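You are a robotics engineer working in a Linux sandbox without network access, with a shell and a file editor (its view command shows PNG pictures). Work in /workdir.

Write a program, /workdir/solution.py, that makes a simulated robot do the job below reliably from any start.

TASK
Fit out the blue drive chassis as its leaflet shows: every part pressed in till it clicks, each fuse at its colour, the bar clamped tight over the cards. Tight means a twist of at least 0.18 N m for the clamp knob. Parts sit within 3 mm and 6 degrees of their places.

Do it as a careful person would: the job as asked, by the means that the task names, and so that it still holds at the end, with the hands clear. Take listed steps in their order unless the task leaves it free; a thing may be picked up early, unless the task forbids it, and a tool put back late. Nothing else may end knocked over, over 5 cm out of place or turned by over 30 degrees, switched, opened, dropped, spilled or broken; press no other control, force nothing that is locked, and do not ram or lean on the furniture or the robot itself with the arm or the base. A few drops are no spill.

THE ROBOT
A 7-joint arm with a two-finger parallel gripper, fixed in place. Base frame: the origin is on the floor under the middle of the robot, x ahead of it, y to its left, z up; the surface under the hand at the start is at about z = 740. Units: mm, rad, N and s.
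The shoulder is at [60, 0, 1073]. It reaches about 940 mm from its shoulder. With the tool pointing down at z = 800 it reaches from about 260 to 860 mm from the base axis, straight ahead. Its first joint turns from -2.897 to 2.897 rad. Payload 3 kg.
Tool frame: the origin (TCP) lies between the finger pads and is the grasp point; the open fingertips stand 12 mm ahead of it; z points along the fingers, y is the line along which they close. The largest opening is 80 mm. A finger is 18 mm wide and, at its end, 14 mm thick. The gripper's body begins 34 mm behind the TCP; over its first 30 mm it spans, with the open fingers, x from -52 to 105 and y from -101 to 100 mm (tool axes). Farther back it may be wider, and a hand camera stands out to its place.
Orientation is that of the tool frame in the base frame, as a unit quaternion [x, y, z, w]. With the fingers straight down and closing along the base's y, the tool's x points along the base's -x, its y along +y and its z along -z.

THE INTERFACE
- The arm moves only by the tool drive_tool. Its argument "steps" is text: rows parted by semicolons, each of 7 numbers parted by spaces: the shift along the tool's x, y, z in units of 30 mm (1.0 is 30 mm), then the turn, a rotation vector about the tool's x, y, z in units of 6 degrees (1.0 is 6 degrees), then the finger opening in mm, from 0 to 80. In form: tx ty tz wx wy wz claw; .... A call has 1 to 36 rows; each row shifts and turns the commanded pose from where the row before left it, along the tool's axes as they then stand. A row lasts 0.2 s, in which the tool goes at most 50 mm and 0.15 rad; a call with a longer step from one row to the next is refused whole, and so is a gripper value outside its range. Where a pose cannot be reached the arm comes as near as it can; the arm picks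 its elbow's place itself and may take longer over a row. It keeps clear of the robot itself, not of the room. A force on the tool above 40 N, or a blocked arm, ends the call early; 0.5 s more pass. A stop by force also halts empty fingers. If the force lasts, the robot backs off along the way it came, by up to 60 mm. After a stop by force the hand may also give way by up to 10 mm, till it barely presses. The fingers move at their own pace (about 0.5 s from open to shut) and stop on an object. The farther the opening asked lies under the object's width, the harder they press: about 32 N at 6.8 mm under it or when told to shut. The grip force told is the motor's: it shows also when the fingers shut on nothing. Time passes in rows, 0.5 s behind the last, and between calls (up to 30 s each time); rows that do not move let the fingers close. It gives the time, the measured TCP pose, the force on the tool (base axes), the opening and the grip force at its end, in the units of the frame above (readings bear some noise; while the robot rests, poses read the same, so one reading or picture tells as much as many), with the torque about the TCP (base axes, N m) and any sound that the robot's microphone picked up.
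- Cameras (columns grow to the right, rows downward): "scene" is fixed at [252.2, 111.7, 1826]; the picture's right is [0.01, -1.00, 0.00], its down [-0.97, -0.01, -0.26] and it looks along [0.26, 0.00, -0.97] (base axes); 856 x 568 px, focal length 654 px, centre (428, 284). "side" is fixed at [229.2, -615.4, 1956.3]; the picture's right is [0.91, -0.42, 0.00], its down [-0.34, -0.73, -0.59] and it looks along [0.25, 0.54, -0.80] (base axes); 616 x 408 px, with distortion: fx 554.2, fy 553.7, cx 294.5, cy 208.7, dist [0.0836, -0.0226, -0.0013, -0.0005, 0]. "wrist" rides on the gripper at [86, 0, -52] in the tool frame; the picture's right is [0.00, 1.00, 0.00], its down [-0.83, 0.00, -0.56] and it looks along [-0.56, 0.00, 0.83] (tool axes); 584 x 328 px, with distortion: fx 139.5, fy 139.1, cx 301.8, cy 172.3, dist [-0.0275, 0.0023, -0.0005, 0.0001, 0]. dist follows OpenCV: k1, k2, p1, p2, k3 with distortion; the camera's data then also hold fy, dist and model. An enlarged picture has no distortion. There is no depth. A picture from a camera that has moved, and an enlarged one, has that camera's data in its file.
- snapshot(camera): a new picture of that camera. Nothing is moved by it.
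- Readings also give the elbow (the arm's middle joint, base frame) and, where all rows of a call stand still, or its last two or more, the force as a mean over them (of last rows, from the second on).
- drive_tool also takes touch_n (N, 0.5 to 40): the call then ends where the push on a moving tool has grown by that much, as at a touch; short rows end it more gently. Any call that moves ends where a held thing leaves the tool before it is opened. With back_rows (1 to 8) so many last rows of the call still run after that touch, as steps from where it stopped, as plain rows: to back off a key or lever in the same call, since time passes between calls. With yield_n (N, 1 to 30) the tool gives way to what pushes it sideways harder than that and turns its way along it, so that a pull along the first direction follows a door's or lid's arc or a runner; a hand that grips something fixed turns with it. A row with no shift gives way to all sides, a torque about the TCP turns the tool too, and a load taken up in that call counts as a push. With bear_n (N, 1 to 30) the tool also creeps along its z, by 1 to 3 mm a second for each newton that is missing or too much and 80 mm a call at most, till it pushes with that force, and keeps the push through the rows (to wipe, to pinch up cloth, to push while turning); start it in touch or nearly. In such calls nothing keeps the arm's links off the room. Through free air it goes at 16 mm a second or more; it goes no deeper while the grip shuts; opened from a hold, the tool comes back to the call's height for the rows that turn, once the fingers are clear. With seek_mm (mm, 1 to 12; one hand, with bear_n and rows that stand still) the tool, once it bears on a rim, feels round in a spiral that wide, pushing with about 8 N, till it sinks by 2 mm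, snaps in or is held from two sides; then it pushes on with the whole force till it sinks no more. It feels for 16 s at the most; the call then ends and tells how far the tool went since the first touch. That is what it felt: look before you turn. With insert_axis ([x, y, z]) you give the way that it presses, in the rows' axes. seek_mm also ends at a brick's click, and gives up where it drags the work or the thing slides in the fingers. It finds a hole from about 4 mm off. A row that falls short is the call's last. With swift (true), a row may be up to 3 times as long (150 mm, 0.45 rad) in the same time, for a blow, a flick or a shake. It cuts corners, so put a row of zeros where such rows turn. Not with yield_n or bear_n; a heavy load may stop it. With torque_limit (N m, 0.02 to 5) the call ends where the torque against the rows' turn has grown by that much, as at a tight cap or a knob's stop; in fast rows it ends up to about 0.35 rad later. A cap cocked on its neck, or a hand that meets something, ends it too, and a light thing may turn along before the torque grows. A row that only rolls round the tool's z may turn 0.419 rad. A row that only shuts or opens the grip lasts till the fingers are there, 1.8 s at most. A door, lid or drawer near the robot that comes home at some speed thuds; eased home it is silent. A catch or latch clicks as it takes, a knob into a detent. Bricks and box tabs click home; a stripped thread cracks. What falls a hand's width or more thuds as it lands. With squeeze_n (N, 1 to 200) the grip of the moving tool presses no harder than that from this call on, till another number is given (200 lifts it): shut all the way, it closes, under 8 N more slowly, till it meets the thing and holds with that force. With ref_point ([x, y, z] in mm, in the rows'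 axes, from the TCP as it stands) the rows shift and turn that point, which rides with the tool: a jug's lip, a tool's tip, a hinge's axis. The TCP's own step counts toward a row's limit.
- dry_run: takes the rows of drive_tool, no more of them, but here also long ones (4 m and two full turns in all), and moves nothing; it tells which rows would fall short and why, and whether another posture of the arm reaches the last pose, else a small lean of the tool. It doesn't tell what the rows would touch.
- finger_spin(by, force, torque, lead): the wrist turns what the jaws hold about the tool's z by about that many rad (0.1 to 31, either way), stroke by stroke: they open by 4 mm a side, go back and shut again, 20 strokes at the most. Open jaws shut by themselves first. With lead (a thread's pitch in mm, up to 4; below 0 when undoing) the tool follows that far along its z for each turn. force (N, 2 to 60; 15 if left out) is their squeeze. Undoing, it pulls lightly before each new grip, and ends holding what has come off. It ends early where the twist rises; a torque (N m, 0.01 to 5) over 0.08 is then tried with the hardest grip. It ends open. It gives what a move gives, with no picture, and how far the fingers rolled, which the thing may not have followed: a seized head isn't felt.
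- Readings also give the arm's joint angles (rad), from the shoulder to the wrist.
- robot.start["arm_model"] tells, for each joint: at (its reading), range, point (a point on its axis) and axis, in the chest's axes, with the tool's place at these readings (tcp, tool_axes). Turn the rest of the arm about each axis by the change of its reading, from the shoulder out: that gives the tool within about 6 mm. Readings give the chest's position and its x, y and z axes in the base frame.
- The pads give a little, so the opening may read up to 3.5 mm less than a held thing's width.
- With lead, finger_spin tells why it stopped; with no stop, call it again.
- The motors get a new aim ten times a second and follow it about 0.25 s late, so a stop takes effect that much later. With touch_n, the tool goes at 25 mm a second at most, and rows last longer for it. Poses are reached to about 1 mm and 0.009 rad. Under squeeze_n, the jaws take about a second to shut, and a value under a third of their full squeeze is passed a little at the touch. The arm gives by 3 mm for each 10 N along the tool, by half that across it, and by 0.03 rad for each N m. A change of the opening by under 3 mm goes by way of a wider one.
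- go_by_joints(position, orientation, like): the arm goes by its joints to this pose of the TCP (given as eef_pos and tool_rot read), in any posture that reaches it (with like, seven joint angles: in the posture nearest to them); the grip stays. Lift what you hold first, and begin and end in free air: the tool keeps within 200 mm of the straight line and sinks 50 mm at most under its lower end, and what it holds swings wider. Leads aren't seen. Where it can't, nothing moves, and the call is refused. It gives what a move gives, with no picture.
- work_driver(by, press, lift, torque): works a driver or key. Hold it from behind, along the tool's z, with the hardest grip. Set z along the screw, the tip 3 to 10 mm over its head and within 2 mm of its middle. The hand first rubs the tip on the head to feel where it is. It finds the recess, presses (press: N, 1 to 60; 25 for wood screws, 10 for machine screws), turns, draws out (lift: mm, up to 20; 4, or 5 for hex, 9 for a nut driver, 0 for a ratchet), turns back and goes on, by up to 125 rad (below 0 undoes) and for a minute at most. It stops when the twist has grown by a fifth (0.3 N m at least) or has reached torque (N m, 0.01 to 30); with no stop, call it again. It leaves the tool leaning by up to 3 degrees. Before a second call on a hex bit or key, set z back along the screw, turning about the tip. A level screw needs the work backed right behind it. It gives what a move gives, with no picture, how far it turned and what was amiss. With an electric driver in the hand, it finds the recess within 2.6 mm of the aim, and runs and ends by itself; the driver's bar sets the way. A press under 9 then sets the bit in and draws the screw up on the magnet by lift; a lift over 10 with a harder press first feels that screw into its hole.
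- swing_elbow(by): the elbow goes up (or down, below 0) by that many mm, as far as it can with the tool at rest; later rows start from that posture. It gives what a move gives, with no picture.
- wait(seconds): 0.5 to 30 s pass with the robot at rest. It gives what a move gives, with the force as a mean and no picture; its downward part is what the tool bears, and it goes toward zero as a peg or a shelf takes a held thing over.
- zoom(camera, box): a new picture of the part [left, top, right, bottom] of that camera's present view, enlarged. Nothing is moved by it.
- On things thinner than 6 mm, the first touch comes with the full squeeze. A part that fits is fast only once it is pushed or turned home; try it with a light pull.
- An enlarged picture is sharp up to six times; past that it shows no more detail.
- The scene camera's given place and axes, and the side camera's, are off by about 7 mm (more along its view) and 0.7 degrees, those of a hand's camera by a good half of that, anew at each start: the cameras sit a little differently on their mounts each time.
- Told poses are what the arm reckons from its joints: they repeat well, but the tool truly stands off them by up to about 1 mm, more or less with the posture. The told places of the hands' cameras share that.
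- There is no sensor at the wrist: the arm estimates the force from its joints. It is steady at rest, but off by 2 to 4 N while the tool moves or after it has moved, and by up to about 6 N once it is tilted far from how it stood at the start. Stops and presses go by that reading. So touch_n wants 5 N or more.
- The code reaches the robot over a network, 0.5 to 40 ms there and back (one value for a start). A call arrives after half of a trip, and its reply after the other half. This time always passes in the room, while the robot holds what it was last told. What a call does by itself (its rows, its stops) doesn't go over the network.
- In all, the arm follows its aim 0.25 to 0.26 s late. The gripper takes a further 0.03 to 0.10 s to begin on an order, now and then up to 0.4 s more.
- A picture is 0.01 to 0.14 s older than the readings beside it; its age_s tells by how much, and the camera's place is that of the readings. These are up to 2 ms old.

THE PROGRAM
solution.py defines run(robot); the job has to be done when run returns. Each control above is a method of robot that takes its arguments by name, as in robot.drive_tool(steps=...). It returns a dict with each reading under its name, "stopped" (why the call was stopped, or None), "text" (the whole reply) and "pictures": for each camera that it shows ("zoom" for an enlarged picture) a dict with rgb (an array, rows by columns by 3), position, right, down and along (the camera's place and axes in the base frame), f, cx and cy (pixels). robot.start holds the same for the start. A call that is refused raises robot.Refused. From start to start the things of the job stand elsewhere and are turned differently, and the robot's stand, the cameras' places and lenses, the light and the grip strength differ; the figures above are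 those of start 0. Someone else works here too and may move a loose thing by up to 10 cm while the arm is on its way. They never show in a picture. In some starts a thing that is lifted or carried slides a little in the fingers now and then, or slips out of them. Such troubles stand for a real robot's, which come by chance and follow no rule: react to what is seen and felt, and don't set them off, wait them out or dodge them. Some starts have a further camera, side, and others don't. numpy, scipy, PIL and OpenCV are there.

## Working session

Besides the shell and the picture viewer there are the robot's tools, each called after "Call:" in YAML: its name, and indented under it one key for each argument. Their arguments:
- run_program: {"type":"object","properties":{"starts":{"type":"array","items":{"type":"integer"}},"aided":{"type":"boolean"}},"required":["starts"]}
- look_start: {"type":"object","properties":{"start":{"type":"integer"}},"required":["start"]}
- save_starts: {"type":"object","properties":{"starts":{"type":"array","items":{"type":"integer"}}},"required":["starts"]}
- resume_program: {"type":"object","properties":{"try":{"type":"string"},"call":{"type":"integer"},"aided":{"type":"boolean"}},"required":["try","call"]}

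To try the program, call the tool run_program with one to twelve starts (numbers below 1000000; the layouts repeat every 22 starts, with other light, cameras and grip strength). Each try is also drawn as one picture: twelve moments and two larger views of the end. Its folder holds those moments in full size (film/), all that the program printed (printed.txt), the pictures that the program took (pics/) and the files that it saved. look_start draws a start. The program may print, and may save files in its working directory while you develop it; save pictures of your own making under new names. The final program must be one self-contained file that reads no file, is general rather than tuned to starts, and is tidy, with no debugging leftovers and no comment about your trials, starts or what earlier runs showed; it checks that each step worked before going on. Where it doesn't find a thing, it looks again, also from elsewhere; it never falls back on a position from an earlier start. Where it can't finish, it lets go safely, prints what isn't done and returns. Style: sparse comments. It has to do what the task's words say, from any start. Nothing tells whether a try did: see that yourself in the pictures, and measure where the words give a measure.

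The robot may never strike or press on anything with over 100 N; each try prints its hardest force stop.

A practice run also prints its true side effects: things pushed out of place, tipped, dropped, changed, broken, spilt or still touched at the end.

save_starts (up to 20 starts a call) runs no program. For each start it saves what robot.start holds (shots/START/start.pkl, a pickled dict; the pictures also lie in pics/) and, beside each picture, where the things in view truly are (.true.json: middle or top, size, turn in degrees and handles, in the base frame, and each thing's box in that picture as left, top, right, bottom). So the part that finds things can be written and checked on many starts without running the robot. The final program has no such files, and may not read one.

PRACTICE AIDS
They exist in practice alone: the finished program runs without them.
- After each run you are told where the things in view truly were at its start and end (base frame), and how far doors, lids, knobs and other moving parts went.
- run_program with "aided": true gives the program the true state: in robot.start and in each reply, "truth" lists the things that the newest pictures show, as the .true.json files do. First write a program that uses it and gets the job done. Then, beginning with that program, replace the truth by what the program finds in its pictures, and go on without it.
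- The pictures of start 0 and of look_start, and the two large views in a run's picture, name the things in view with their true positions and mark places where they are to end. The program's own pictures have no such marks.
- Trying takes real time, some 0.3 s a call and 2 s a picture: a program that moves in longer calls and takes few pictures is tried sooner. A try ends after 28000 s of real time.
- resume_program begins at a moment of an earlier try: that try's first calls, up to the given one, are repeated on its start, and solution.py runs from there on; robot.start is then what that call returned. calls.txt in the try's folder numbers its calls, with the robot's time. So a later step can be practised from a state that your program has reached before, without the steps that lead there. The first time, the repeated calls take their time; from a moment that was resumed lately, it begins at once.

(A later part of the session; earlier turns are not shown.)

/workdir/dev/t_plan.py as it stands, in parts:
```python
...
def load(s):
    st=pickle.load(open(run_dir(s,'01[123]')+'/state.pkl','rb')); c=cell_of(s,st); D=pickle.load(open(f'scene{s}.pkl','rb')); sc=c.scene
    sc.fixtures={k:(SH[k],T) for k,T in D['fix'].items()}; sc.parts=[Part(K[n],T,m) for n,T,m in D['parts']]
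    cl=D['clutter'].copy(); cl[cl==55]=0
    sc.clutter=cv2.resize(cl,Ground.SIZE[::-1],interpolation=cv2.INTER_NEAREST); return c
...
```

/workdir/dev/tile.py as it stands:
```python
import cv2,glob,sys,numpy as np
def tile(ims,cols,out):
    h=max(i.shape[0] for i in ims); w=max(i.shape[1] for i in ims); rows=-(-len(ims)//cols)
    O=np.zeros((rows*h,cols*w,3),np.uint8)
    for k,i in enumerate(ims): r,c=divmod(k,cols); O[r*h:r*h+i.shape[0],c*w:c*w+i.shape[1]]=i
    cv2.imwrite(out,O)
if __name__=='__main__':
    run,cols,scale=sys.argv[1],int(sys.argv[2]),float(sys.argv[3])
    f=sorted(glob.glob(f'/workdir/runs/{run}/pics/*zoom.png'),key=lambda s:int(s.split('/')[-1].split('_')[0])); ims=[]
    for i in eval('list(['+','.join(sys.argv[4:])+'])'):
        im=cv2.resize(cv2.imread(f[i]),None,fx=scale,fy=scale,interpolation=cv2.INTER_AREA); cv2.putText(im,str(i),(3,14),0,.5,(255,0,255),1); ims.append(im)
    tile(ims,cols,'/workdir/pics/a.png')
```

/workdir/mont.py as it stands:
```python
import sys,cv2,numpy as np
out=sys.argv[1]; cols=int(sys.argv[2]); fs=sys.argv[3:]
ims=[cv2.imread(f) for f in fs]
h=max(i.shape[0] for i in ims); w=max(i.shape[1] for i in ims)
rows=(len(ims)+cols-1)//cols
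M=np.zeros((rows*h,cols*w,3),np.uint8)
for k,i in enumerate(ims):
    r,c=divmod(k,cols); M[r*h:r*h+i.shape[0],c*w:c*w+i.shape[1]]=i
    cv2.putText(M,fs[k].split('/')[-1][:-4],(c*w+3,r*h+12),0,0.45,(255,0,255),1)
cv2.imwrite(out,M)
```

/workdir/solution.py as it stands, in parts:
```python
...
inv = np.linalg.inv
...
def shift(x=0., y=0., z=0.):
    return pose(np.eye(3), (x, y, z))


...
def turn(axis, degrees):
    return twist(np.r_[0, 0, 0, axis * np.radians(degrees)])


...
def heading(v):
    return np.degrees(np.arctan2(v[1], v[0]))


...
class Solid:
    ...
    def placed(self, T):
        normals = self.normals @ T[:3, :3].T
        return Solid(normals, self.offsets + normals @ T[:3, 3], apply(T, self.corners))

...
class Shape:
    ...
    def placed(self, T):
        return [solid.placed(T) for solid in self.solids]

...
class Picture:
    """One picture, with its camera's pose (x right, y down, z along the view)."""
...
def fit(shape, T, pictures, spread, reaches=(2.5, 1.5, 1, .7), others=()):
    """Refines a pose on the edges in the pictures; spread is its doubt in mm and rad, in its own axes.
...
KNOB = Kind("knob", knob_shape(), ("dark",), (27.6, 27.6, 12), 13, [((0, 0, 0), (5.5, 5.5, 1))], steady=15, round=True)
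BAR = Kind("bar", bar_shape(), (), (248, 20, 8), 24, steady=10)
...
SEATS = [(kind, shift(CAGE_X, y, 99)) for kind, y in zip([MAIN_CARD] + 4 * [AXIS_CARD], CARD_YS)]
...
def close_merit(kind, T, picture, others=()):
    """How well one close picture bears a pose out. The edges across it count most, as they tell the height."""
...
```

```bash
cd /workdir && P=runs/060_start105/pics; python3 mont.py pics/a.png 2 $P/1041_zoom.png $P/1153_zoom.png $P/1175_zoom.png $P/1156_zoom.png $P/1159_zoom.png $P/1783_zoom.png; cat $P/1153_zoom.json; cat dev/off.py; sed -n '/^class Picture/,/^def visible_edges/p' solution.py; sed -n '/^def knob_shape/,/^def /p' solution.py; sed -n '/^def paintwork/,/^def /p' solution.py
```

```text
{"position": [731.4, 44.4, 939.2], "right": [0.9808, 0.195, 0.0022], "down": [0.1597, -0.8098, 0.5645], "along": [0.1118, -0.5533, -0.8254], "f": 477.5, "cx": 281.2, "cy": 55.9, "age_s": 0.051}import sol, json, glob, pickle, cv2, numpy as np, time
from sol import *
from tile import tile
def run_dir(start, prefix=''):
    return sorted(glob.glob(f'/workdir/runs/{prefix}*_start{start}'))[-1]
def load_run(d):
    st=pickle.load(open(d+'/state.pkl','rb')); P=[]
    for k,(f,(told,T,tool,w)) in enumerate(zip(sorted(glob.glob(d+'/pics/*zoom.png'),key=lambda s:int(s.split('/')[-1].split('_')[0])),st['shots'])):
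        j=json.load(open(f[:-3]+'json')); j['rgb']=cv2.imread(f)[...,::-1]; p=Picture(j)
        p.T=inv(st['frame'])@p.told@st['lens']; p.tool=p.T@inv(st['mount']@st['lens']); p.number=k
        p.hand=finger_shape(round(w)).placed(p.tool)+PALM.placed(p.tool)[:1]; P.append(p)
    return st,P
def draw(p,items,k=1.5,others=(),crop=None):
    im=cv2.resize(p.rgb[...,::-1],None,fx=k,fy=k,interpolation=cv2.INTER_CUBIC); im=(255*(im/255.)**.8).astype(np.uint8)
    for shape,T in items:
        _,u,_=visible_edges(shape,T,p,others)
        for q in u: cv2.circle(im,tuple(np.round((q+.5)*k-.5).astype(int)),1,(255,0,255),-1)
    if crop is not None:
        c=(p.project(crop[0])*k).astype(int); r=crop[1]; im=cv2.copyMakeBorder(im,r,r,r,r,0)
        c=np.clip(c,0,np.array(im.shape[1::-1])-2*r); im=im[c[1]:c[1]+2*r,c[0]:c[0]+2*r].copy()
    return im
def tw(T): return untwist(T)*(1,1,1,57.3,57.3,57.3)

def truth_of(st):
    out=[]
    for t in st['truth']:
        out.append((t['name'],apply(inv(st['frame']),t['centre']),t['yaw']-heading(st['frame'][:3,0]),t['tilt']))
    return out
def crop(p,point,r=110,k=1.):
    im=cv2.resize(p.rgb[...,::-1],None,fx=k,fy=k,interpolation=cv2.INTER_CUBIC); im=(255*(im/255.)**.8).astype(np.uint8)
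    c=(p.project(point)*k).astype(int); im=cv2.copyMakeBorder(im,r,r,r,r,0); c=np.clip(c,0,np.array(im.shape[1::-1])-2*r)
    return im[c[1]:c[1]+2*r,c[0]:c[0]+2*r].copy()
class Picture:
    """One picture, with its camera's pose (x right, y down, z along the view)."""

    def __init__(self, data):
        self.rgb = np.ascontiguousarray(data["rgb"])
        self.size = np.array(self.rgb.shape[1::-1])
        self.f = data["f"]
        self.centre = np.array([data["cx"], data["cy"]]) - .5
        self.bend = data["dist"][:2] if data.get("dist") is not None else (0, 0)
        axes = np.column_stack([data["right"], data["down"], data["along"]])
        self.told = pose(Rotation.from_matrix(axes).as_matrix(), data["position"])
        self.T = self.told
        self.hand, self.masks = [], {}

    @property
    def eye(self):
        return self.T[:3, 3]

    def pixels(self, local):
        flat = local[..., :2] / np.maximum(local[..., 2:], 1e-3)
        if self.bend[0]:
            r2 = np.minimum((flat ** 2).sum(-1, keepdims=True), 9)
            flat = flat * (1 + self.bend[0] * r2 + self.bend[1] * r2 ** 2)
        return flat * self.f + self.centre

    def project(self, points):
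        return self.pixels((points - self.eye) @ self.T[:3, :3])

    def rays(self, pixels):
        return np.dstack([(pixels - self.centre) / self.f, np.ones(pixels.shape[:2])]) @ self.T[:3, :3].T

    def inside(self, pixels, border=0):
        return ((pixels >= border) & (pixels <= self.size - 1 - border)).all(-1)

    def scale(self, point):
        """Pixels per mm at the point."""
        return self.f / max((point - self.eye) @ self.T[:3, 2], 1.)

    def shows(self, point, radius):
        return self.inside(self.project(point), radius * self.scale(point))

    def read(self, image, points):
        return sample(image, self.project(points))

    @cached_property
    def smooth(self):
        return cv2.GaussianBlur(np.sqrt(self.rgb.astype(np.float32) + 8), (0, 0), .9)

    @cached_property
    def tones(self):
        """Hue, saturation and brightness, with the table as the measure of grey."""
        rgb = cv2.GaussianBlur(self.rgb.astype(np.float32) + 1, (0, 0), .7)
        some, cast = rgb[::4, ::4].reshape(-1, 3), np.ones(3)
        for limit in (.3, .15, .08):
            paleness = np.ptp(some / cast, axis=1) / some.max(1) + (some.mean(1) < 50)
            grey = some[paleness <= max(limit, np.percentile(paleness, 3))]
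            cast = np.median(grey / grey.mean(1, keepdims=True), 0)
        white = (cast * np.percentile(grey.mean(1), 60)).astype(np.float32)
        return cv2.split(cv2.cvtColor(rgb / white, cv2.COLOR_RGB2HSV))

    def mask(self, *colours):
        """How surely (0 to 1) each pixel has one of the colours."""
        hue, saturation, value = self.tones
        for colour in set(colours) - set(self.masks):
            if colour == "dark":
                sure = np.minimum((.66 - value) / .2, (.3 - saturation) / .1)
            else:
                middle, width, least = HUES[colour]
                off = abs((hue - middle + 180) % 360 - 180)
                sure = np.minimum(np.minimum(2.5 - 2 * off / width, 2 * saturation / least - 1.3), value / .1 - 1.2)
            self.masks[colour] = np.clip(sure, 0, 1)
        return np.max([self.masks[colour] for colour in colours], 0)

    def edge_profiles(self, pixels, normals, reach):
        """Edge strength across each expected edge, in half pixels from -reach to reach."""
        steps = np.arange(-reach - 1, reach + 1.01, .5)
        line = pixels[:, None] + normals[:, None] * steps[:, None]
        along = normals[:, None, ::-1] * (1, -1)
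        tone = sum(sample(self.smooth, line + k * along) for k in (-3, -1.5, 0, 1.5, 3)) / 5
        return steps[1:-1], norm(tone[:, 2:] - tone[:, :-2], axis=2)

    def nearest_edges(self, pixels, normals, reach):
        steps, strength = self.edge_profiles(pixels, normals, reach)
        inner = strength[:, 1:-1]
        peaks = (inner >= strength[:, 2:]) & (inner > strength[:, :-2])
        merit = np.sqrt(inner) * peaks * np.exp(-.5 * (steps[1:-1] / (.7 * reach)) ** 2)
        i, j = np.arange(len(pixels)), merit.argmax(1) + 1
        a, b, c = strength[i, j - 1], strength[i, j], strength[i, j + 1]
        found = merit.max(1) > 0
        offset = steps[j] + found * .25 * (a - c) / np.minimum(a - 2 * b + c, -1e-6)
        return offset, b * found


def sample(image, pixels):
    pixels = np.asarray(pixels, np.float32)
    table = pixels.reshape(-1, pixels.shape[-2], 2)
    values = cv2.remap(image, table, None, cv2.INTER_LINEAR, borderMode=cv2.BORDER_REPLICATE)
    return values.reshape(pixels.shape[:-1] + image.shape[2:])


def grid(x0, x1, y0, y1, step, level=0.):
    xs, ys = np.meshgrid(np.arange(x0, x1, step), np.arange(y0, y1, step), indexing="ij")
    return np.stack([xs, ys, np.full(xs.shape, level)], -1).astype(np.float32)


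def visible_edges(shape, T, picture, others=()):
def knob_shape():
    s = Shape()
    s.prism(ring(0, 0, 14.5, 10), -12, 0, edges="top bottom")
    s.prism(ring(0, 0, 8, 10), -17, -12, edges="bottom")
    s.print_on_top(ring(0, 0, 3, 12), 0)
    s.mark([(x, y, -17) for x, y in ring(0, 0, 3, 12)], -Z)
    return s


def bar_shape():
def paintwork(kind, poses, pictures, others):
    """Above zero where print and holes show as expected, below it where the faces look wrong."""
    total, count = 0, 20
    for T, picture in zip(poses, pictures):
        points, normals, marked = kind.faces
        points, blockers = apply(T, points), [*others, *picture.hand, *kind.shape.placed(T)[1:]]
        seen = (unit(picture.eye - points) @ T[:3, :3] * normals).sum(1) > .35
        seen &= picture.inside(picture.project(points))
        seen[seen] = first_hit(blockers, picture.eye, points[seen] - picture.eye) > 1
        for normal in np.unique(normals[seen], axis=0):
            face = seen & (normals @ normal > 0)
            value = picture.read(picture.tones[2], points[face])
            foreign = np.clip(abs(np.log(value / np.median(value))) / .3 - .5, 0, 1)
            if kind.colours:
                missing = 1 - picture.read(picture.mask(*kind.colours), points[face])
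                foreign = np.maximum(foreign, missing * (.4 if "dark" in kind.colours else 1))
            total += np.where(marked[face], 2 * (foreign - .25), -foreign).sum()
            count += face.sum()
    return total / count


def refine(kind, T, pictures, others, spread=(2, 2, 2, .12, .12, .12), reaches=(2.5, 1.8, 1.2, .8, .7)):
```

View /workdir/pics/a.png

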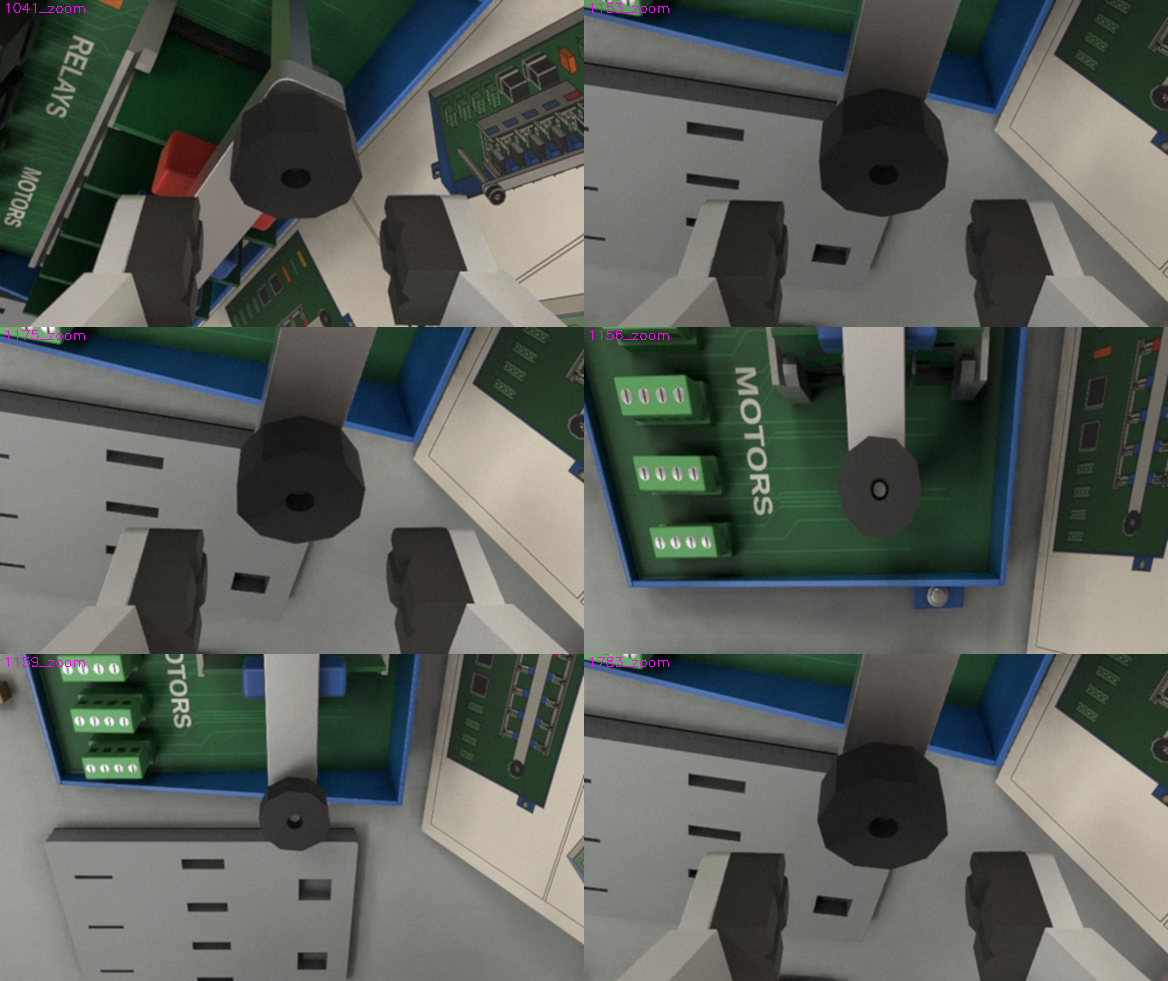

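```bash
cd /workdir && cat > dev/kn.py <<'EOF'
import sys; sys.path.insert(0,'/workdir/dev')
from off import *
import re
print([ (k.name,T[:3,3]) for k,T in SEATS[-3:]])
def pic(f,frame):
    j=json.load(open(f[:-3]+'json')); j['rgb']=cv2.imread(f)[...,::-1]; p=Picture(j); p.T=inv(frame)@p.told; return p
bar=SEATS[-3][1]
runs={'060_start105':((749.5,75),0),'058_start118':((690,-370),-45),'058_start119':((407,724),45),'058_start120':((750,175),0),'058_start121':((750,175),0),
'059_start100':((750,175),0),'059_start101':((512,619),45),'059_start102':((750,75),0),'059_start103':((618,-442),-45),'060_start104':((750,125),0),'060_start106':((513,619),45),'060_start107':((750,275),0)}
for r,(b,yaw) in runs.items():
    frame=shift(*b,740)@turn(Z,yaw)@shift(-bar[0,3],0,0)
    z=sorted(glob.glob(f'/workdir/runs/{r}/pics/*_zoom.png'), key=lambda f:int(re.findall(r'(\d+)_zoom',f)[0]))
    n=[int(re.findall(r'(\d+)_zoom',f)[0]) for f in z]
    pick=[z[i] for i in range(1,len(z)) if n[i]-n[i-1]>55][-2:]
    for f,(k,seat) in zip(pick,SEATS[-2:]):
        p=pic(f,frame); others=BAR.shape.placed(bar)
        best=max((fit(KNOB.shape,seat@turn(Z,a),[p],(2,2,.05,.01,.01,.2),(3,2,1.2,.8,.6),others)[0] for a in (0,9,18,27)),key=lambda T:close_merit(KNOB,T,p,others))
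        s=shift(*(best-seat)[:3,3])@seat
        out=[]
        for a in (0,9,18,27):
            tries=[fit(KNOB.shape,shift(z=h)@s@turn(Z,a),[p],(.5,.5,1.5,.015,.015,.015),(2,1.2,.8,.6),others)[0] for h in (0,3.5,7)]
            m,T=max(((close_merit(KNOB,T,p,others),T) for T in tries),key=lambda x:x[0])
            out.append(f'{m:.2f}/{(T-s)[2,3]:+.1f}')
        print(r,f.split('/')[-1],np.round((best-seat)[:3,3],1),round(heading(best[:3,0])),out)
EOF
cd dev && time python3 kn.py; cd ..; awk '$2>330 && $2<470' runs/060_start105/calls.txt | tr '\n' ';'; sed -n '/^class Cell/,/def viewpoints\|def views/p' solution.py | head -110
```

```text
[('bar', array([ 41.5,   0. , 108.4])), ('knob', array([ 41.5, 112.2, 125.3])), ('knob', array([  41.5, -112.2,  125.3]))]
060_start105 1041_zoom.png [0.8 1.  0. ] -3 ['0.52/+0.3', '0.47/+0.1', '0.49/+0.4', '0.53/+0.4']
060_start105 1153_zoom.png [2.1 1.8 0. ] 28 ['0.67/+0.3', '0.63/+0.6', '0.62/+0.4', '0.68/+1.4']
058_start118 828_zoom.png [-0.3 -0.8  0. ] 6 ['0.74/+6.1', '0.74/+6.2', '0.69/+6.2', '0.69/+6.2']
058_start118 944_zoom.png [-0.8  0.7 -0. ] 22 ['0.71/+7.3', '0.71/+7.1', '0.71/+7.0', '0.74/+7.1']
058_start119 846_zoom.png [ 0.9 -0.7  0. ] 5 ['0.85/+4.8', '0.74/+4.8', '0.72/+4.8', '0.79/+4.8']
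058_start119 957_zoom.png [1.7 0.3 0. ] -1 ['0.74/+6.2', '0.71/+6.2', '0.73/+6.2', '0.74/+6.1']
058_start120 881_zoom.png [-0.6 -1.   0. ] 10 ['0.25/+1.3', '0.24/+1.2', '0.18/-0.3', '0.18/-0.5']
058_start120 984_zoom.png [-0.6 -0.9  0. ] 27 ['0.26/+2.4', '0.25/+0.3', '0.24/+0.2', '0.24/+2.6']
058_start121 745_zoom.png [-0.1  1.  -0. ] 9 ['0.70/+4.6', '0.62/+4.8', '0.66/+4.7', '0.72/+4.7']
058_start121 862_zoom.png [ 0.6 -1.4  0. ] 10 ['0.57/+2.4', '0.54/+2.5', '0.54/+2.5', '0.64/+2.4']
059_start100 916_zoom.png [-1.1  0.9 -0. ] 27 ['0.35/-0.7', '0.31/-0.6', '0.19/-0.1', '0.34/-1.0']
059_start100 1027_zoom.png [-0.4  1.  -0. ] 9 ['0.16/-0.2', '0.16/-0.1', '0.23/-0.7', '0.15/-0.1']
059_start101 803_zoom.png [-1.   0.3 -0. ] 30 ['0.77/-0.6', '0.74/-0.5', '0.71/-0.5', '0.78/-0.5']
059_start101 923_zoom.png [-0.8  1.3 -0. ] 6 ['0.67/-0.3', '0.68/-0.3', '0.69/-0.4', '0.69/-0.5']
059_start102 856_zoom.png [-1.1 -0.6 -0. ] 2 ['0.81/-0.3', '0.78/-0.1', '0.75/-0.0', '0.77/-0.1']
059_start102 972_zoom.png [-1.4  0.3 -0. ] 31 ['0.86/-0.3', '0.81/-0.0', '0.78/+0.1', '0.84/-0.1']
059_start103 760_zoom.png [ 0.7 -0.4  0. ] 27 ['0.56/+3.8', '0.55/+3.6', '0.56/+3.7', '0.58/+3.7']
059_start103 873_zoom.png [ 1.3 -1.9  0. ] 27 ['0.45/+2.4', '0.42/+2.4', '0.44/+2.4', '0.46/+2.4']
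060_start104 796_zoom.png [ 0.3  1.  -0. ] 9 ['0.09/+0.2', '0.14/-0.1', '0.10/-0.3', '0.11/+0.1']
060_start104 916_zoom.png [-0.   0.1 -0. ] 19 ['0.06/+6.4', '0.07/+6.9', '0.06/-0.4', '0.04/+6.4']
060_start106 793_zoom.png [-0.  -0.7  0. ] 22 ['0.62/+0.5', '0.63/+0.4', '0.70/+0.3', '0.69/+0.4']
060_start106 904_zoom.png [-0.4 -0.1  0. ] 27 ['0.71/+0.4', '0.67/+0.5', '0.69/+0.3', '0.81/+1.1']
060_start107 835_zoom.png [ 1.8  0.4 -0. ] 28 ['0.65/-0.2', '0.65/-0.1', '0.66/-0.0', '0.69/-0.1']
060_start107 952_zoom.png [ 2.1 -0.1 -0. ] -1 ['0.84/-0.4', '0.79/-0.2', '0.77/-0.2', '0.82/-0.4']
244 330.2 s drive_tool;245 331.5 s drive_tool;246 333.5 s drive_tool;247 336.4 s drive_tool;248 336.4 s zoom;249 337.2 s drive_tool;250 338.7 s drive_tool;251 339.8 s drive_tool;252 341.2 s drive_tool;253 342.1 s drive_tool;254 342.1 s zoom;255 346.7 s drive_tool;256 346.8 s zoom;257 347.5 s drive_tool;258 348.4 s drive_tool;259 349.1 s drive_tool;260 349.9 s drive_tool;261 350.6 s drive_tool;262 351.3 s drive_tool;263 352.0 s drive_tool;264 352.7 s drive_tool;265 353.4 s drive_tool;266 354.8 s drive_tool;267 356.7 s drive_tool;268 357.7 s drive_tool;269 359.2 s drive_tool;270 360.6 s drive_tool;271 364.7 s drive_tool;272 364.8 s zoom;273 365.5 s drive_tool;274 366.2 s drive_tool;275 367.3 s drive_tool;276 368.4 s drive_tool;277 369.8 s drive_tool;278 370.7 s drive_tool;279 370.8 s zoom;280 374.0 s drive_tool;281 375.0 s drive_tool;282 376.1 s drive_tool;283 377.0 s drive_tool;284 378.1 s drive_tool;285 379.0 s drive_tool;286 380.7 s drive_tool;287 380.7 s zoom;288 382.5 s drive_tool;289 382.5 s zoom;290 384.4 s drive_tool;291 384.4 s zoom;292 387.0 s drive_tool;293 387.0 s zoom;294 387.8 s drive_tool;295 388.5 s drive_tool;296 389.6 s drive_tool;297 390.7 s drive_tool;298 392.1 s drive_tool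;299 393.0 s drive_tool;300 393.0 s zoom;301 396.3 s drive_tool;302 397.3 s drive_tool;303 398.3 s drive_tool;304 399.2 s drive_tool;305 400.4 s drive_tool;306 401.1 s drive_tool;307 402.8 s drive_tool;308 402.8 s zoom;309 404.6 s drive_tool;310 404.6 s zoom;311 406.6 s drive_tool;312 406.6 s zoom;313 409.1 s drive_tool;314 409.2 s zoom;315 409.9 s drive_tool;316 410.6 s drive_tool;317 411.3 s drive_tool;318 412.0 s drive_tool;319 412.8 s drive_tool;320 413.5 s drive_tool;321 414.2 s drive_tool;322 415.3 s drive_tool;323 416.4 s drive_tool;324 417.8 s drive_tool;325 418.7 s drive_tool;326 418.7 s zoom;327 421.9 s drive_tool;328 422.9 s drive_tool;329 423.9 s drive_tool;330 424.8 s drive_tool;331 425.9 s drive_tool;332 426.7 s drive_tool;333 428.4 s drive_tool;334 428.4 s zoom;335 430.2 s drive_tool;336 430.2 s zoom;337 432.1 s drive_tool;338 432.2 s zoom;339 434.8 s drive_tool;340 434.8 s zoom;341 435.5 s drive_tool;342 436.2 s drive_tool;343 437.4 s drive_tool;344 438.5 s drive_tool;345 439.9 s drive_tool;346 440.8 s drive_tool;347 440.8 s zoom;348 446.4 s drive_tool;349 446.4 s zoom;350 447.2 s drive_tool;351 448.0 s drive_tool;352 449.1 s drive_tool;353 450.6 s drive_tool;354 451.7 s drive_tool;355 453.7 s drive_tool;356 454.8 s swing_elbow;357 454.8 s zoom;358 456.5 s drive_tool;359 456.5 s zoom;360 458.1 s drive_tool;361 458.9 s swing_elbow;362 458.9 s zoom;363 466.2 s drive_tool;364 466.2 s zoom;365 466.9 s drive_tool;366 468.1 s drive_tool;367 469.2 s drive_tool;class Cell:
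    """The arm in its surroundings: safe ways and good views."""

    def __init__(self, robot):
        self.arm = Arm(robot)
        self.scene = Scene()
        self.load, self.least_width = None, 0.

    def can_hold(self, tool, ground, joints=None):
        """Joint angles at which the arm reaches the pose with its palm and links clear, or None."""
        joints = self.arm.linkage.solve(self.arm.frame @ tool, joints) if ground.clears_palm(tool) else None
        if joints is not None:
            back = inv(self.arm.frame)
            if all(ground.misses_ball(apply(back, centre), radius) for centre, radius in self.arm.linkage.balls(joints)):
                return joints
        return None

    def can_follow(self, path, ground):
        joints = self.arm.joints
        for tool in path:
            solved = self.can_hold(tool, ground, joints)
            if solved is None and norm((tool - self.arm.aim)[:3, 3]) > 60:
                return False
            joints = joints if solved is None else solved
        return True

    def routes(self, target, ground, width):
        """Clear ways to the target, the lowest and straightest first: the rows up, and the rest."""
        arm, start = self.arm, self.arm.aim
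        load = None if self.load is None else apply(inv(self.load.grasp), self.load.kind.skin)
        lowest, yaw = min(start[2, 3], target[2, 3]), arm.linkage.yaw_between(arm.joints, arm.frame @ start, arm.frame @ target)
        for detour, level in product((None, -40, -160), np.arange(lowest, max(lowest + 1, 360), 20)):
            first, last = (shift(z=max(0, level - T[2, 3])) @ T for T in (start, target))
            corners = [first, *(shift(min(0, detour - T[0, 3])) @ T for T in (first, last) if detour), last]
            legs = list(zip(corners, corners[1:], (0, yaw, 0) if detour else (yaw,)))
            swept = [T for a, b, about in legs for T in between(a, b, 20, 8, about)]
            if ground.hand_room(np.array([first] + swept), width, load).min() >= 12:
                cross = [T for a, b, about in legs for T in between(a, b, about=about)]
                sink = [last] + between(last, target, 30) if level > target[2, 3] + 1 else []
                yield between(start, first) if level > start[2, 3] + 1 else [], cross + sink

    def travel(self, target, opening=None):
        """Goes to the target, by way of free air if the shoulder has to be turned back."""
        self.cross(target, opening)
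        if abs(self.arm.joints[2]) > 1.3:
            self.cross(shift(-140, 0, 290) @ turn(Z, bearing(target)[1]) @ DOWN)
            self.arm.turn_shoulder()
            self.cross(target)

    def cross(self, target, opening=None):
        """Rises, crosses clear of everything and comes down to the target."""
        arm, ground = self.arm, self.scene.ground()
        opening = arm.opening if opening is None else opening
        fallback = None
        for rise, rest in islice(self.routes(target, ground, opening if self.load is None else arm.width), 0, None, 4):
            if self.can_follow((rise + rest)[::-2][::-1], ground):
                break
            fallback = fallback or (rise, rest)
        else:
            if fallback is None or self.can_hold(target, ground) is None:
                raise Trouble("there was no free way to a place")
            rise, rest = fallback
        if opening != arm.opening:
            self.follow(rise)
            rise, arm.opening = [], opening
        self.follow(rise + rise[-1:] + rest + [target] * 2)
        if 4 < arm.miss(target) < 20:
            arm.aim = arm.tool
            self.follow(between(arm.aim, target) + [target] * 2)
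        if arm.miss(target) > 8:
            arm.aim = arm.tool
            raise Trouble("the arm fell short of a place")
        arm.raise_elbow()

    def follow(self, path):
        stopped = self.arm.drive(path)
        self.check_load()
        if stopped:
            raise Trouble(f"the arm was {stopped}")
        self.arm.resync()

    def holds(self):
        return self.load is not None and self.arm.width > self.least_width

    def check_load(self):
        if self.load is not None and not self.holds():
            raise Trouble(f"the {self.load.kind.name} slipped out of the fingers")

    def camera_pose(self, eye, rotation):
        tool = rotation.copy()
        tool[:3, 3] = eye - tool[:3, :3] @ self.arm.mount[:3, 3]
        return tool

    def viewpoints(self, point, distance, earlier, yaws):
real	0m3.770s
user	0m3.672s
sys	0m0.174s
```

```bash
cd /workdir && sed -n '/def find_chassis/,/^# ---/p' solution.py; sed -n '/def photograph/,/^# ---/p' solution.py;  sed -n '/def set_frame/,/def drive/p' solution.py; sed -n '/^def finger_offset\|^def calibrate/,/^# ---/p' solution.py | head -50; ls runs/060_start105/pics | grep png | sort -n | head -20 | tr '\n' ' '; ls runs/060_start105/pics | grep png | sort -n | awk -F_ '$1>270 && $1<400' | tr '\n' ' '; sed -n '/def hover/,/def push_in/p' solution.py; sed -n '/    def place(/,/def stroke/p' solution.py
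```

```text
    def find_chassis(self):
        """Finds the chassis and calibrates the hand camera on it."""
        arm = self.arm
        level = grid(-200, 1100, -1100, 1100, 6, 755)
        pictures = [Picture(data) for data in arm.robot.start["pictures"].values()]
        _, rough = max((spot_chassis(p, level, range(-90, 91, 5)) for p in pictures), key=lambda match: match[0])
        arm.set_frame(rough @ shift(z=-15), arm.lens)
        views = [((-190, 0, 330), 0, 0 * X, 2.5), ((-70, -200, 250), 90, 0 * X, 4), ((-140, -80, 230), 0, 25 * X, 4),
                 ((-210, 0, 210), 0, -25 * Y, 4), ((-140, 80, 230), 0, -25 * X, 4), ((-100, 160, 250), -70, 0 * X, 4)]
        pictures, pads = [], apply(inv(arm.mount), 9 * X)
        for eye, yaw, tilt, zoom in views:
            try:
                self.travel(self.camera_pose(eye, spin(np.radians(tilt)) @ turn(Z, yaw) @ DOWN), 80)
            except Trouble:
                continue
            picture = arm.photograph((-20, eye[1] / 6, 20), zoom)
            found = np.eye(4)
            if not pictures:
                found = spot_chassis(picture, grid(-250, 250, -300, 300, 2.5, 15), range(-12, 13))[1] @ shift(z=-15)
            found = slide_onto(CHASSIS, found, picture, 12)
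            found, _ = fit(CHASSIS, found, [picture], (5, 5, 5, .01, .01, .03), (4, 3, 2, 1.5))
            picture.T = inv(found) @ picture.T
            pictures.append(picture)
            arm.set_frame(*calibrate(pictures, arm.frame, arm.lens, pads))
        if len(pictures) < 4 or agreement(CHASSIS, [np.eye(4)] * len(pictures), pictures) < .3:
            raise Trouble("the chassis was not found")
        arm.grip(20)
        aside = finger_offset(arm.photograph(arm.tool[:3, 3], 2.6), arm.width)
        arm.set_frame(*calibrate(pictures, arm.frame, arm.lens @ shift(-aside), pads, pinned=True))
        self.scene.pictures = pictures


# ---------------------------------------------------------------- keeping track of the parts
    def photograph(self, point, zoom):
        """An enlarged picture of the hand camera, round a point."""
        self.camera.T = self.tool @ self.mount @ self.lens
        half = self.camera.size / 2 / zoom
        middle = np.clip(self.camera.project(np.asarray(point, float)), half, self.camera.size - half)
        box = [round(float(value), 1) for value in (*middle - half, *middle + half)]
        picture = Picture(self.robot.zoom(camera="wrist", box=box)["pictures"]["zoom"])
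        picture.T = inv(self.frame) @ picture.told @ self.lens
        picture.tool = picture.T @ inv(self.mount @ self.lens)
        picture.hand = finger_shape(round(self.width)).placed(picture.tool) + PALM.placed(picture.tool)[:1]
        return picture


# ---------------------------------------------------------------- what is known of the table
    def set_frame(self, frame, lens):
        self.aim = inv(frame) @ self.frame @ self.aim
        self.frame, self.lens = frame, lens

    def take(self, reply):
        self.reading = reply
        self.snapped |= any(sound in reply["text"] for sound in ("snap", "click"))
        self.popped |= "pop" in reply["text"]
        self.bumps += "passed its limit" in (reply["stopped"] or "")
        return reply["stopped"]

    def drive(self, path, **options):
def finger_offset(picture, opening):
    """How far to the tool's side the fingers appear, by their mirror symmetry."""
    face = grid(opening / 2 + 3, opening / 2 + 17, -6, 9, .25, 9)[..., (2, 0, 1)]

    def likeness(aside):
        left, right = (picture.read(picture.smooth, apply(picture.tool @ shift(y=aside), face * (1, way, 1)))
                       for way in (1, -1))
        return (np.diff(left, axis=0) * np.diff(right, axis=0)).sum()

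    return max(np.arange(-2.5, 2.5, .05), key=likeness)


def calibrate(pictures, frame, lens, pivot, pinned=False):
    """Fits the chassis frame and the hand camera's mounting error to pictures of the chassis.

    Each picture's pose has to be right within a few mm; all are then set from the result.
    If pinned, the pivot (a point in the camera's frame) keeps its column in the picture.
    """
    first, hub = frame, shift(*pivot)
    spread = np.r_[30, 30, 10, .001, .001, .1, .01 if pinned else 4, 4, 5, .008, .008, .008]
    for reach in (2, 1.5, 1, .7, .7):
        offsets, rates = [], []
        for picture in pictures:
            offset, rate = edge_equations(CHASSIS, np.eye(4), picture, reach)
            reckoned = inv(frame) @ picture.told @ lens
            offsets.append(offset + rate[:, 6:] @ untwist(inv(reckoned) @ picture.T))
            rates.append(np.hstack([rate[:, :9], rate[:, 9:] - np.cross(pivot, rate[:, 6:9])]))
        drift = np.r_[untwist(inv(first) @ frame), untwist(inv(hub) @ lens @ hub)]
        drift[3:5] = swing(frame[2, :3], Z)[:2]
        drift[6] *= not pinned
        step = robust_step(np.concatenate(offsets), np.concatenate(rates), drift, spread, 20 if reach == 2 else 1)
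        frame, lens = frame @ twist(step[:6]), lens @ hub @ twist(step[6:]) @ inv(hub)
        for picture in pictures:
            picture.T = inv(frame) @ picture.told @ lens
    return frame, lens


# ---------------------------------------------------------------- kinds of parts
000_scene.png 000_side.png 000_wrist.png 002_zoom.png 005_zoom.png 007_zoom.png 010_zoom.png 012_zoom.png 015_zoom.png 017_zoom.png 019_zoom.png 022_zoom.png 025_zoom.png 029_zoom.png 032_zoom.png 035_zoom.png 037_zoom.png 039_zoom.png 042_zoom.png 044_zoom.png 282_zoom.png 288_zoom.png 291_zoom.png 307_zoom.png 315_zoom.png 323_zoom.png 325_zoom.png 327_zoom.png 330_zoom.png 337_zoom.png 345_zoom.png 347_zoom.png 349_zoom.png 352_zoom.png 364_zoom.png 372_zoom.png 374_zoom.png 377_zoom.png 379_zoom.png 386_zoom.png 388_zoom.png 396_zoom.png 399_zoom.png     def hover(self, part, place):
        """A tool pose over the place, in which the held part and the fingers are clear."""
        tools = np.array([shift(z=part.kind.sink + height) @ place @ part.grasp for height in range(12, 43, 6)])
        return tools[np.argmax(self.scene.ground().finger_room(tools, self.arm.width) >= 3)]

    def push_in(self, part, seat):
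    def place(self, part, seat, grasps, usable=lambda index: True):
        """The best of the grasps, and where to let go with it."""
        ground = self.scene.ground(part)
        plan = None if seat is None else self.homeward(part.kind, seat, grasps, ground, usable)
        if plan is None or plan.cost > DETOUR + grasps.risks.min():
            few = grasps.thinned()
            detour = self.pair(part.kind, grasps[few], *self.rests(part, ground), ground, False,
                               lambda index: usable(few[index]), plan.cost if plan else 99)
            if detour:
                plan, detour.index = detour, few[detour.index]
        return plan

    def stroke(self, knob, seat):
```

```bash
cd /workdir && sed -n '/^class Planner/,/    def place(/p' solution.py; sed -n '/    def plan(/,/^# ---/p' solution.py;  sed -n '/^class Finder/,/^# ---/p' solution.py | sed -n '60,165p'
```

```text
class Planner:
    """Finds the safest way to a seat: straight there, or by way of a rest for a better grasp."""

    def __init__(self, cell):
        self.cell, self.scene = cell, cell.scene
        self.least = {}

    def hazard(self, ground, tools, openings, care=1.):
        """For each tool pose, the risk of touching something or falling short, and the fingers' spare room."""
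        slack = self.cell.arm.linkage.slack(self.cell.arm.frame @ tools)
        room, risk = np.full(len(tools), -1), np.full(len(tools), np.inf)
        for opening in np.unique(openings.round()):
            same = (openings.round() == opening) & (slack > 3)
            room[same] = ground.finger_room(tools[same], opening)
        palm = ground.palm_room(tools[room >= 0])
        risk[room >= 0] = np.where(palm < 1, np.inf, np.interp(palm, Ground.MARGINS, (0, 12, 6, 3, 1.2, .4, 0)))
        risk += care * np.interp(room, Ground.MARGINS, (7, 4, 2, 1.2, .5, .2, 0)) + np.interp(slack, (3, 10, 30), (4, 1, 0))
        return risk, room

    def free_spots(self, ground, near):
        room = cv2.distanceTransform((ground.height < 1).astype(np.uint8), cv2.DIST_L2, 3)
        points = grid(-330, -140, -300, 300, 10).reshape(-1, 3)
        merit = np.minimum(room.take(ground.cells(points)), 110) - .06 * norm(points - near, axis=1)
        for _ in range(3):
            spot = points[merit.argmax()]
            merit[norm(points - spot, axis=1) < 70] = -np.inf
            yield spot

    def holders(self, part):
        """Empty places that keep a part upright, as poses of its body's bottom."""
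        tray, rack = self.scene.place_of("tray"), self.scene.place_of("rack")
        places = []
        if part.kind in FUSES and tray is not None:
            places = [tray @ shift(x, y, TRAY_TOP) for x, y in TRAY_POCKETS]
        if part.kind in CARDS and rack is not None and "rack" not in self.scene.moved:
            places = [rack @ shift(0, k * RACK_PITCH, RACK_CARD_TOP - part.kind.size[2]) for k in range(-2, 3)]
        others = [solid for other in self.scene.parts if other is not part for solid in other.solids]
        return [T for T in places if all(solid.outside(T[:3, 3]) > 12 for solid in others)]

    def rests(self, part, ground):
        """Poses in which to set a part down for another grasp, and what each costs."""
        kind, rests = part.kind, []
        for holder, yaw in product(self.holders(part), (0, 180)):
            for angle in (0, 5, -5, 9, -9, 13, -13) if kind in FUSES else (0,):
                T = holder @ turn(Z, yaw) @ shift(z=.08 * abs(angle)) @ turn(X, angle) @ shift(z=kind.size[2])
                rests.append((T, DETOUR + (angle / 8) ** 2))
        ways = [(Z, 1 if kind.steady else 5, kind.steady), (-Z, 6, 0)]
        ways += [(up, 3.5, 12) for up in (Y, -Y)] + [(up, 4, 6) for up in (X, -X)]
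        if kind in CARDS:
            # Left leaning on any of its edges, a card falls flat.
            ways = [((x, y, z), 3 if y < 0 else 3.2, 0) for x, z in ring(0, 0, 1, 4) for y in (-.8, .8)]
        spots = list(self.free_spots(ground, part.middle))
        for up, detours, slack in ways:
            leans = [(X, 0)] + [(axis, share * slack) for axis in (X, Y) for share in (-1, -.5, .5, 1) if slack]
            for axis, angle in leans:
                T = turn(axis, angle) @ upright_on(up) @ shift(*-kind.middle)
                T = shift(z=-apply(T, kind.shape.corners)[:, 2].min()) @ T
                cost = detours * DETOUR + 2.5 * (angle / (slack or 1)) ** 2
                rests += [(shift(*spot) @ turn(Z, yaw) @ T, cost + .3 * rank)
                          for rank, spot in enumerate(spots) for yaw in range(0, 360, 30)]
        return (np.array(column) for column in zip(*rests))

    def can_right(self, kind, T, ground):
        """Whether the hand would have room for the steep grasp that stands the part up from this pose."""
        tool = shift(*apply(T, kind.middle) * (1, 1, 0) + 17 * Z) @ turn(Z, heading(T[:3, 2])) @ turn(Y, 46) @ DOWN
        return abs(T[2, 2]) > .8 or (ground.hand_room(shift(z=6) @ tool[None], 40)[0] >= 3
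                                     and self.cell.can_hold(tool, ground) is not None)

    def pair(self, kind, grasps, places, costs, ground, home, usable, bound=99.):
        """The best of the grasps with the best of the places, if they cost less than the bound."""
        raised = shift(z=PROUD.get(kind, 4.) if home else 0) @ places
        tilts = np.degrees(np.arccos(np.clip(-places[:, 2, :3] @ grasps.poses[:, :3, 2].T, -1, 1)))
        i, j = np.nonzero(tilts < STEEPEST)
        palms = apply(grasps.poses, PALM.corners[:40])
        above = np.einsum("nk,npk->np", raised[i, 2, :3], palms[j]).min(1) + raised[i, 2, 3] > 1
        i, j = i[above], j[above]
        floors = costs[i] + grasps.risks[j] + (tilts[i, j] / (10 if home else 35)) ** 2
        order, best = np.argsort(floors)[:30000], None
        for first in range(0, len(order), 600):
            batch = order[first:first + 600]
            if floors[batch[0]] > bound:
                break
            tools = raised[i[batch]] @ grasps.poses[j[batch]]
            totals = floors[batch] + self.hazard(ground, tools, grasps.widths[j[batch]] + 2.4, .4 if home else 1)[0]
            totals += abs(np.arctan2(tools[:, 1, 0], -tools[:, 0, 0])) / (1 if home else 7)
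            for k in np.argsort(totals)[:60]:
                place, index = places[i[batch[k]]], j[batch[k]]
                if totals[k] < bound and usable(index) and self.cell.can_hold(tools[k], ground) is not None:
                    if self.can_right(kind, place, ground):
                        best, bound = Plan(totals[k], index, place, home, grasps.poses[index]), totals[k]
        return best

    def homeward(self, kind, seat, grasps, ground, usable):
        """The best way into the seat; its cost is counted from that of the ideal grasp."""
        period = 36 if kind.round else 180 if kind.symmetric else 360
        seats = np.array([seat @ turn(Z, yaw) for yaw in range(0, 360, period)])
        key = seat.tobytes()
        if key not in self.least:
            ideal = self.pair(kind, grasps_of(kind), seats[:1], np.zeros(1), ground, True, lambda index: True)
            self.least[key] = ideal.cost if ideal else 0
        return self.pair(kind, grasps, seats, np.full(len(seats), -self.least[key]), ground, True, usable)

    def place(self, part, seat, grasps, usable=lambda index: True):
    def plan(self, part, seat, turns=(0,), shunned=()):
        """How to take a part and where to let it go. The closing fingers may level it, or turn it by these angles."""
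        ground = self.scene.ground(part)
        up = np.eye(3)[abs(part.T[2, :3]).argmax()]
        levelling = swing(part.T[:3, :3] @ up * np.sign(part.T[2, :3] @ up), Z)
        if part.kind in FUSES and self.scene.in_tray(part, 4) and norm(levelling) > .17:
            # Set fully upright, a fuse that has sunk into a pocket would be wedged there.
            levelling = .07 * unit(levelling)
        rows = []
        for nudge in [np.radians(angle) * Z for angle in turns] + [levelling] * int(norm(levelling) > .03):
            nudged, grasps = shift(*part.middle) @ spin(nudge) @ shift(*-part.middle) @ part.T, grasps_of(part.kind)
            grasps = grasps[grasps.poses[:, :3, 2] @ nudged[2, :3] < -np.cos(np.radians(STEEPEST))]
            grasps = grasps[grasps.widths > BOARD_SPAN * nudge.any()]
            grasps = grasps[ground.under(apply(nudged @ grasps.poses, 12 * Z)) < apply(nudged @ grasps.poses, 12 * Z)[:, 2]]
            tools = nudged @ grasps.poses
            widths = in_batches(partial(spans, part), tools) if nudge.any() else grasps.widths
            risks, room = self.hazard(ground, tools, widths + 3)
            risks += grasps.risks + (steepness(tools) / 35) ** 2 + 12 * norm(nudge) + 15 * abs(tools[:, 2, 1])
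            for tool in shunned:
                risks += 8 * (abs(tools - tool)[:, :3, :3].max((1, 2)) < .2) * (norm((tools - tool)[:, :3, 3], axis=1) < 12)
            columns = grasps.poses, grasps.widths, risks, tools, widths + 3 + np.clip(room, 0, 9)
            rows.append([column[np.isfinite(risks)] for column in columns])
        *columns, tools, openings = (np.concatenate(column) for column in zip(*rows))

        @lru_cache(None)
        def usable(i):
            way_in = np.array([shift(*approach(tools[i]) * back) @ tools[i] for back in (6, 15, 30)])
            return ground.finger_room(way_in, openings[i]).min() >= 0 and self.cell.can_hold(tools[i], ground) is not None

        plan = self.place(part, seat, Grasps(*columns), usable) if len(tools) else None
        if plan:
            plan.pick, plan.span, plan.opening = tools[plan.index], columns[1][plan.index], openings[plan.index]
        return plan


# ---------------------------------------------------------------- handling parts
        return False

    def confirm(self, guess):
        """Adds a part that stands about where it was thought to."""
        views = self.cell.views(guess.middle, 3, *((270, 2.6) if guess.kind is BAR else ()))
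        part = views and refine(guess.kind, guess.T, views, self.scene.around(guess.middle))
        return part and part.merit > (self.SURE if part.kind in SMALL_PARTS else self.LIKELY) and self.add(part)

    def examine(self, point, kinds):
        """The part that best explains close pictures of a point."""
        scene, best = self.scene, None
        for count in (3, 5):
            views = self.cell.views(point, count)
            if not views:
                break
            tries = [locate(kind, point, views, scene.around(point), scene.floors(kind, point)) for kind in kinds]
            tries += [(refine(best.kind, best.T, views, scene.around(point)), 0)] if best else []
            for part, _ in tries:
                part.merit -= .08 * np.clip(scene.overlap(part) - 2, 0, 6)
            best, lead = max(tries, key=lambda found: found[0].merit)
            if best.merit < .2 or best.merit > self.SURE and lead > .03:
                break
            point = best.middle
        return best

    def search(self, kinds, near=None):
        """Examines the spots of the right colours until no part of these kinds is missing."""
        for colour in dict.fromkeys(kind.colours[0] for kind in kinds):
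            rivals = [kind for kind in SMALL_PARTS + CARDS if kind.colours[0] == colour]
            wanted, reserve = [kind for kind in kinds if kind in rivals], []
            spots = self.scene.candidates(colour, near)[:sum(map(self.missing, rivals)) + 5]
            for point in spots:
                if any(map(self.missing, wanted)) and self.is_new(point):
                    part = self.examine(point, rivals)
                    if part and part.merit > self.SURE:
                        self.accept([part])
                    elif part and part.merit > self.LIKELY and part.middle[1] > OWN_SIDE:
                        reserve.append(part)
                    else:
                        self.scene.blanks.append(point)
            self.accept(sorted(reserve, key=lambda part: -part.merit))

    def is_new(self, point):
        return all(part.solids[0].outside(point) > 2 for part in self.scene.parts)

    def accept(self, parts, least=0.):
        for part in parts:
            if part and part.merit > least and self.missing(part.kind) and self.is_new(part.middle):
                self.add(part)

    def refresh(self, kind, seat):
        """Looks again at the parts in doubt, in the seat for lost ones, and all over if none of the kind is at hand."""
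        scene = self.scene
        for name in sorted(scene.moved):
            self.find_holder_again(name)
        for part in scene.loose():
            if part.doubted:
                self.find_again(part)
        lost = [other for other in SMALL_PARTS if self.missing(other)]
        if lost and kind in CLICKING:
            self.accept([self.examine(apply(seat, kind.middle), lost)], self.LIKELY)
        if not scene.loose(kind):
            scene.pictures = []
            overview = self.survey()
            self.find(kind)
            scene.clutter = clutter_map(overview, scene.solids(), scene.clutter)
        if any(part.fallen_card and norm(part.middle - scene.place_of("rack")[:3, 3]) < 180 for part in scene.loose(kind)):
            self.find_holder_again("rack")

    def look_round(self, point, count):
        eyes = []
        for _ in range(count):
            picture = self.cell.look(point * (1, 1, 0), 340, 1.9, eyes)
            eyes += [picture.eye] if picture else []

    def find_holder_again(self, name):
        point = self.scene.place_of(name)[:3, 3] * (1, 1, 0)
        self.look_round(point, 3)
        if self.scene.pictures:
            self.scene.find_holder(name, grid(-230, 230, -230, 230, 2) + point)

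    def find_again(self, part):
        """Looks for a part where it was last known, then round about."""
        kind, point = part.kind, part.middle
        self.scene.parts.remove(part)
        missing = self.missing(kind)
        if (part.merit or kind is BAR) and self.confirm(part):
            return
        found = kind is not BAR and self.examine(point, [kind])
        self.accept([found], self.SURE)
        if self.missing(kind) == missing:
            self.look_round(point, 4)
            self.find(kind, point)
            self.accept([found], self.LIKELY)

    def find(self, kind, near=None):
        if kind is BAR:
            self.find_bar()
        else:
            self.search([kind], near)


# ---------------------------------------------------------------- choosing grasps and places
```

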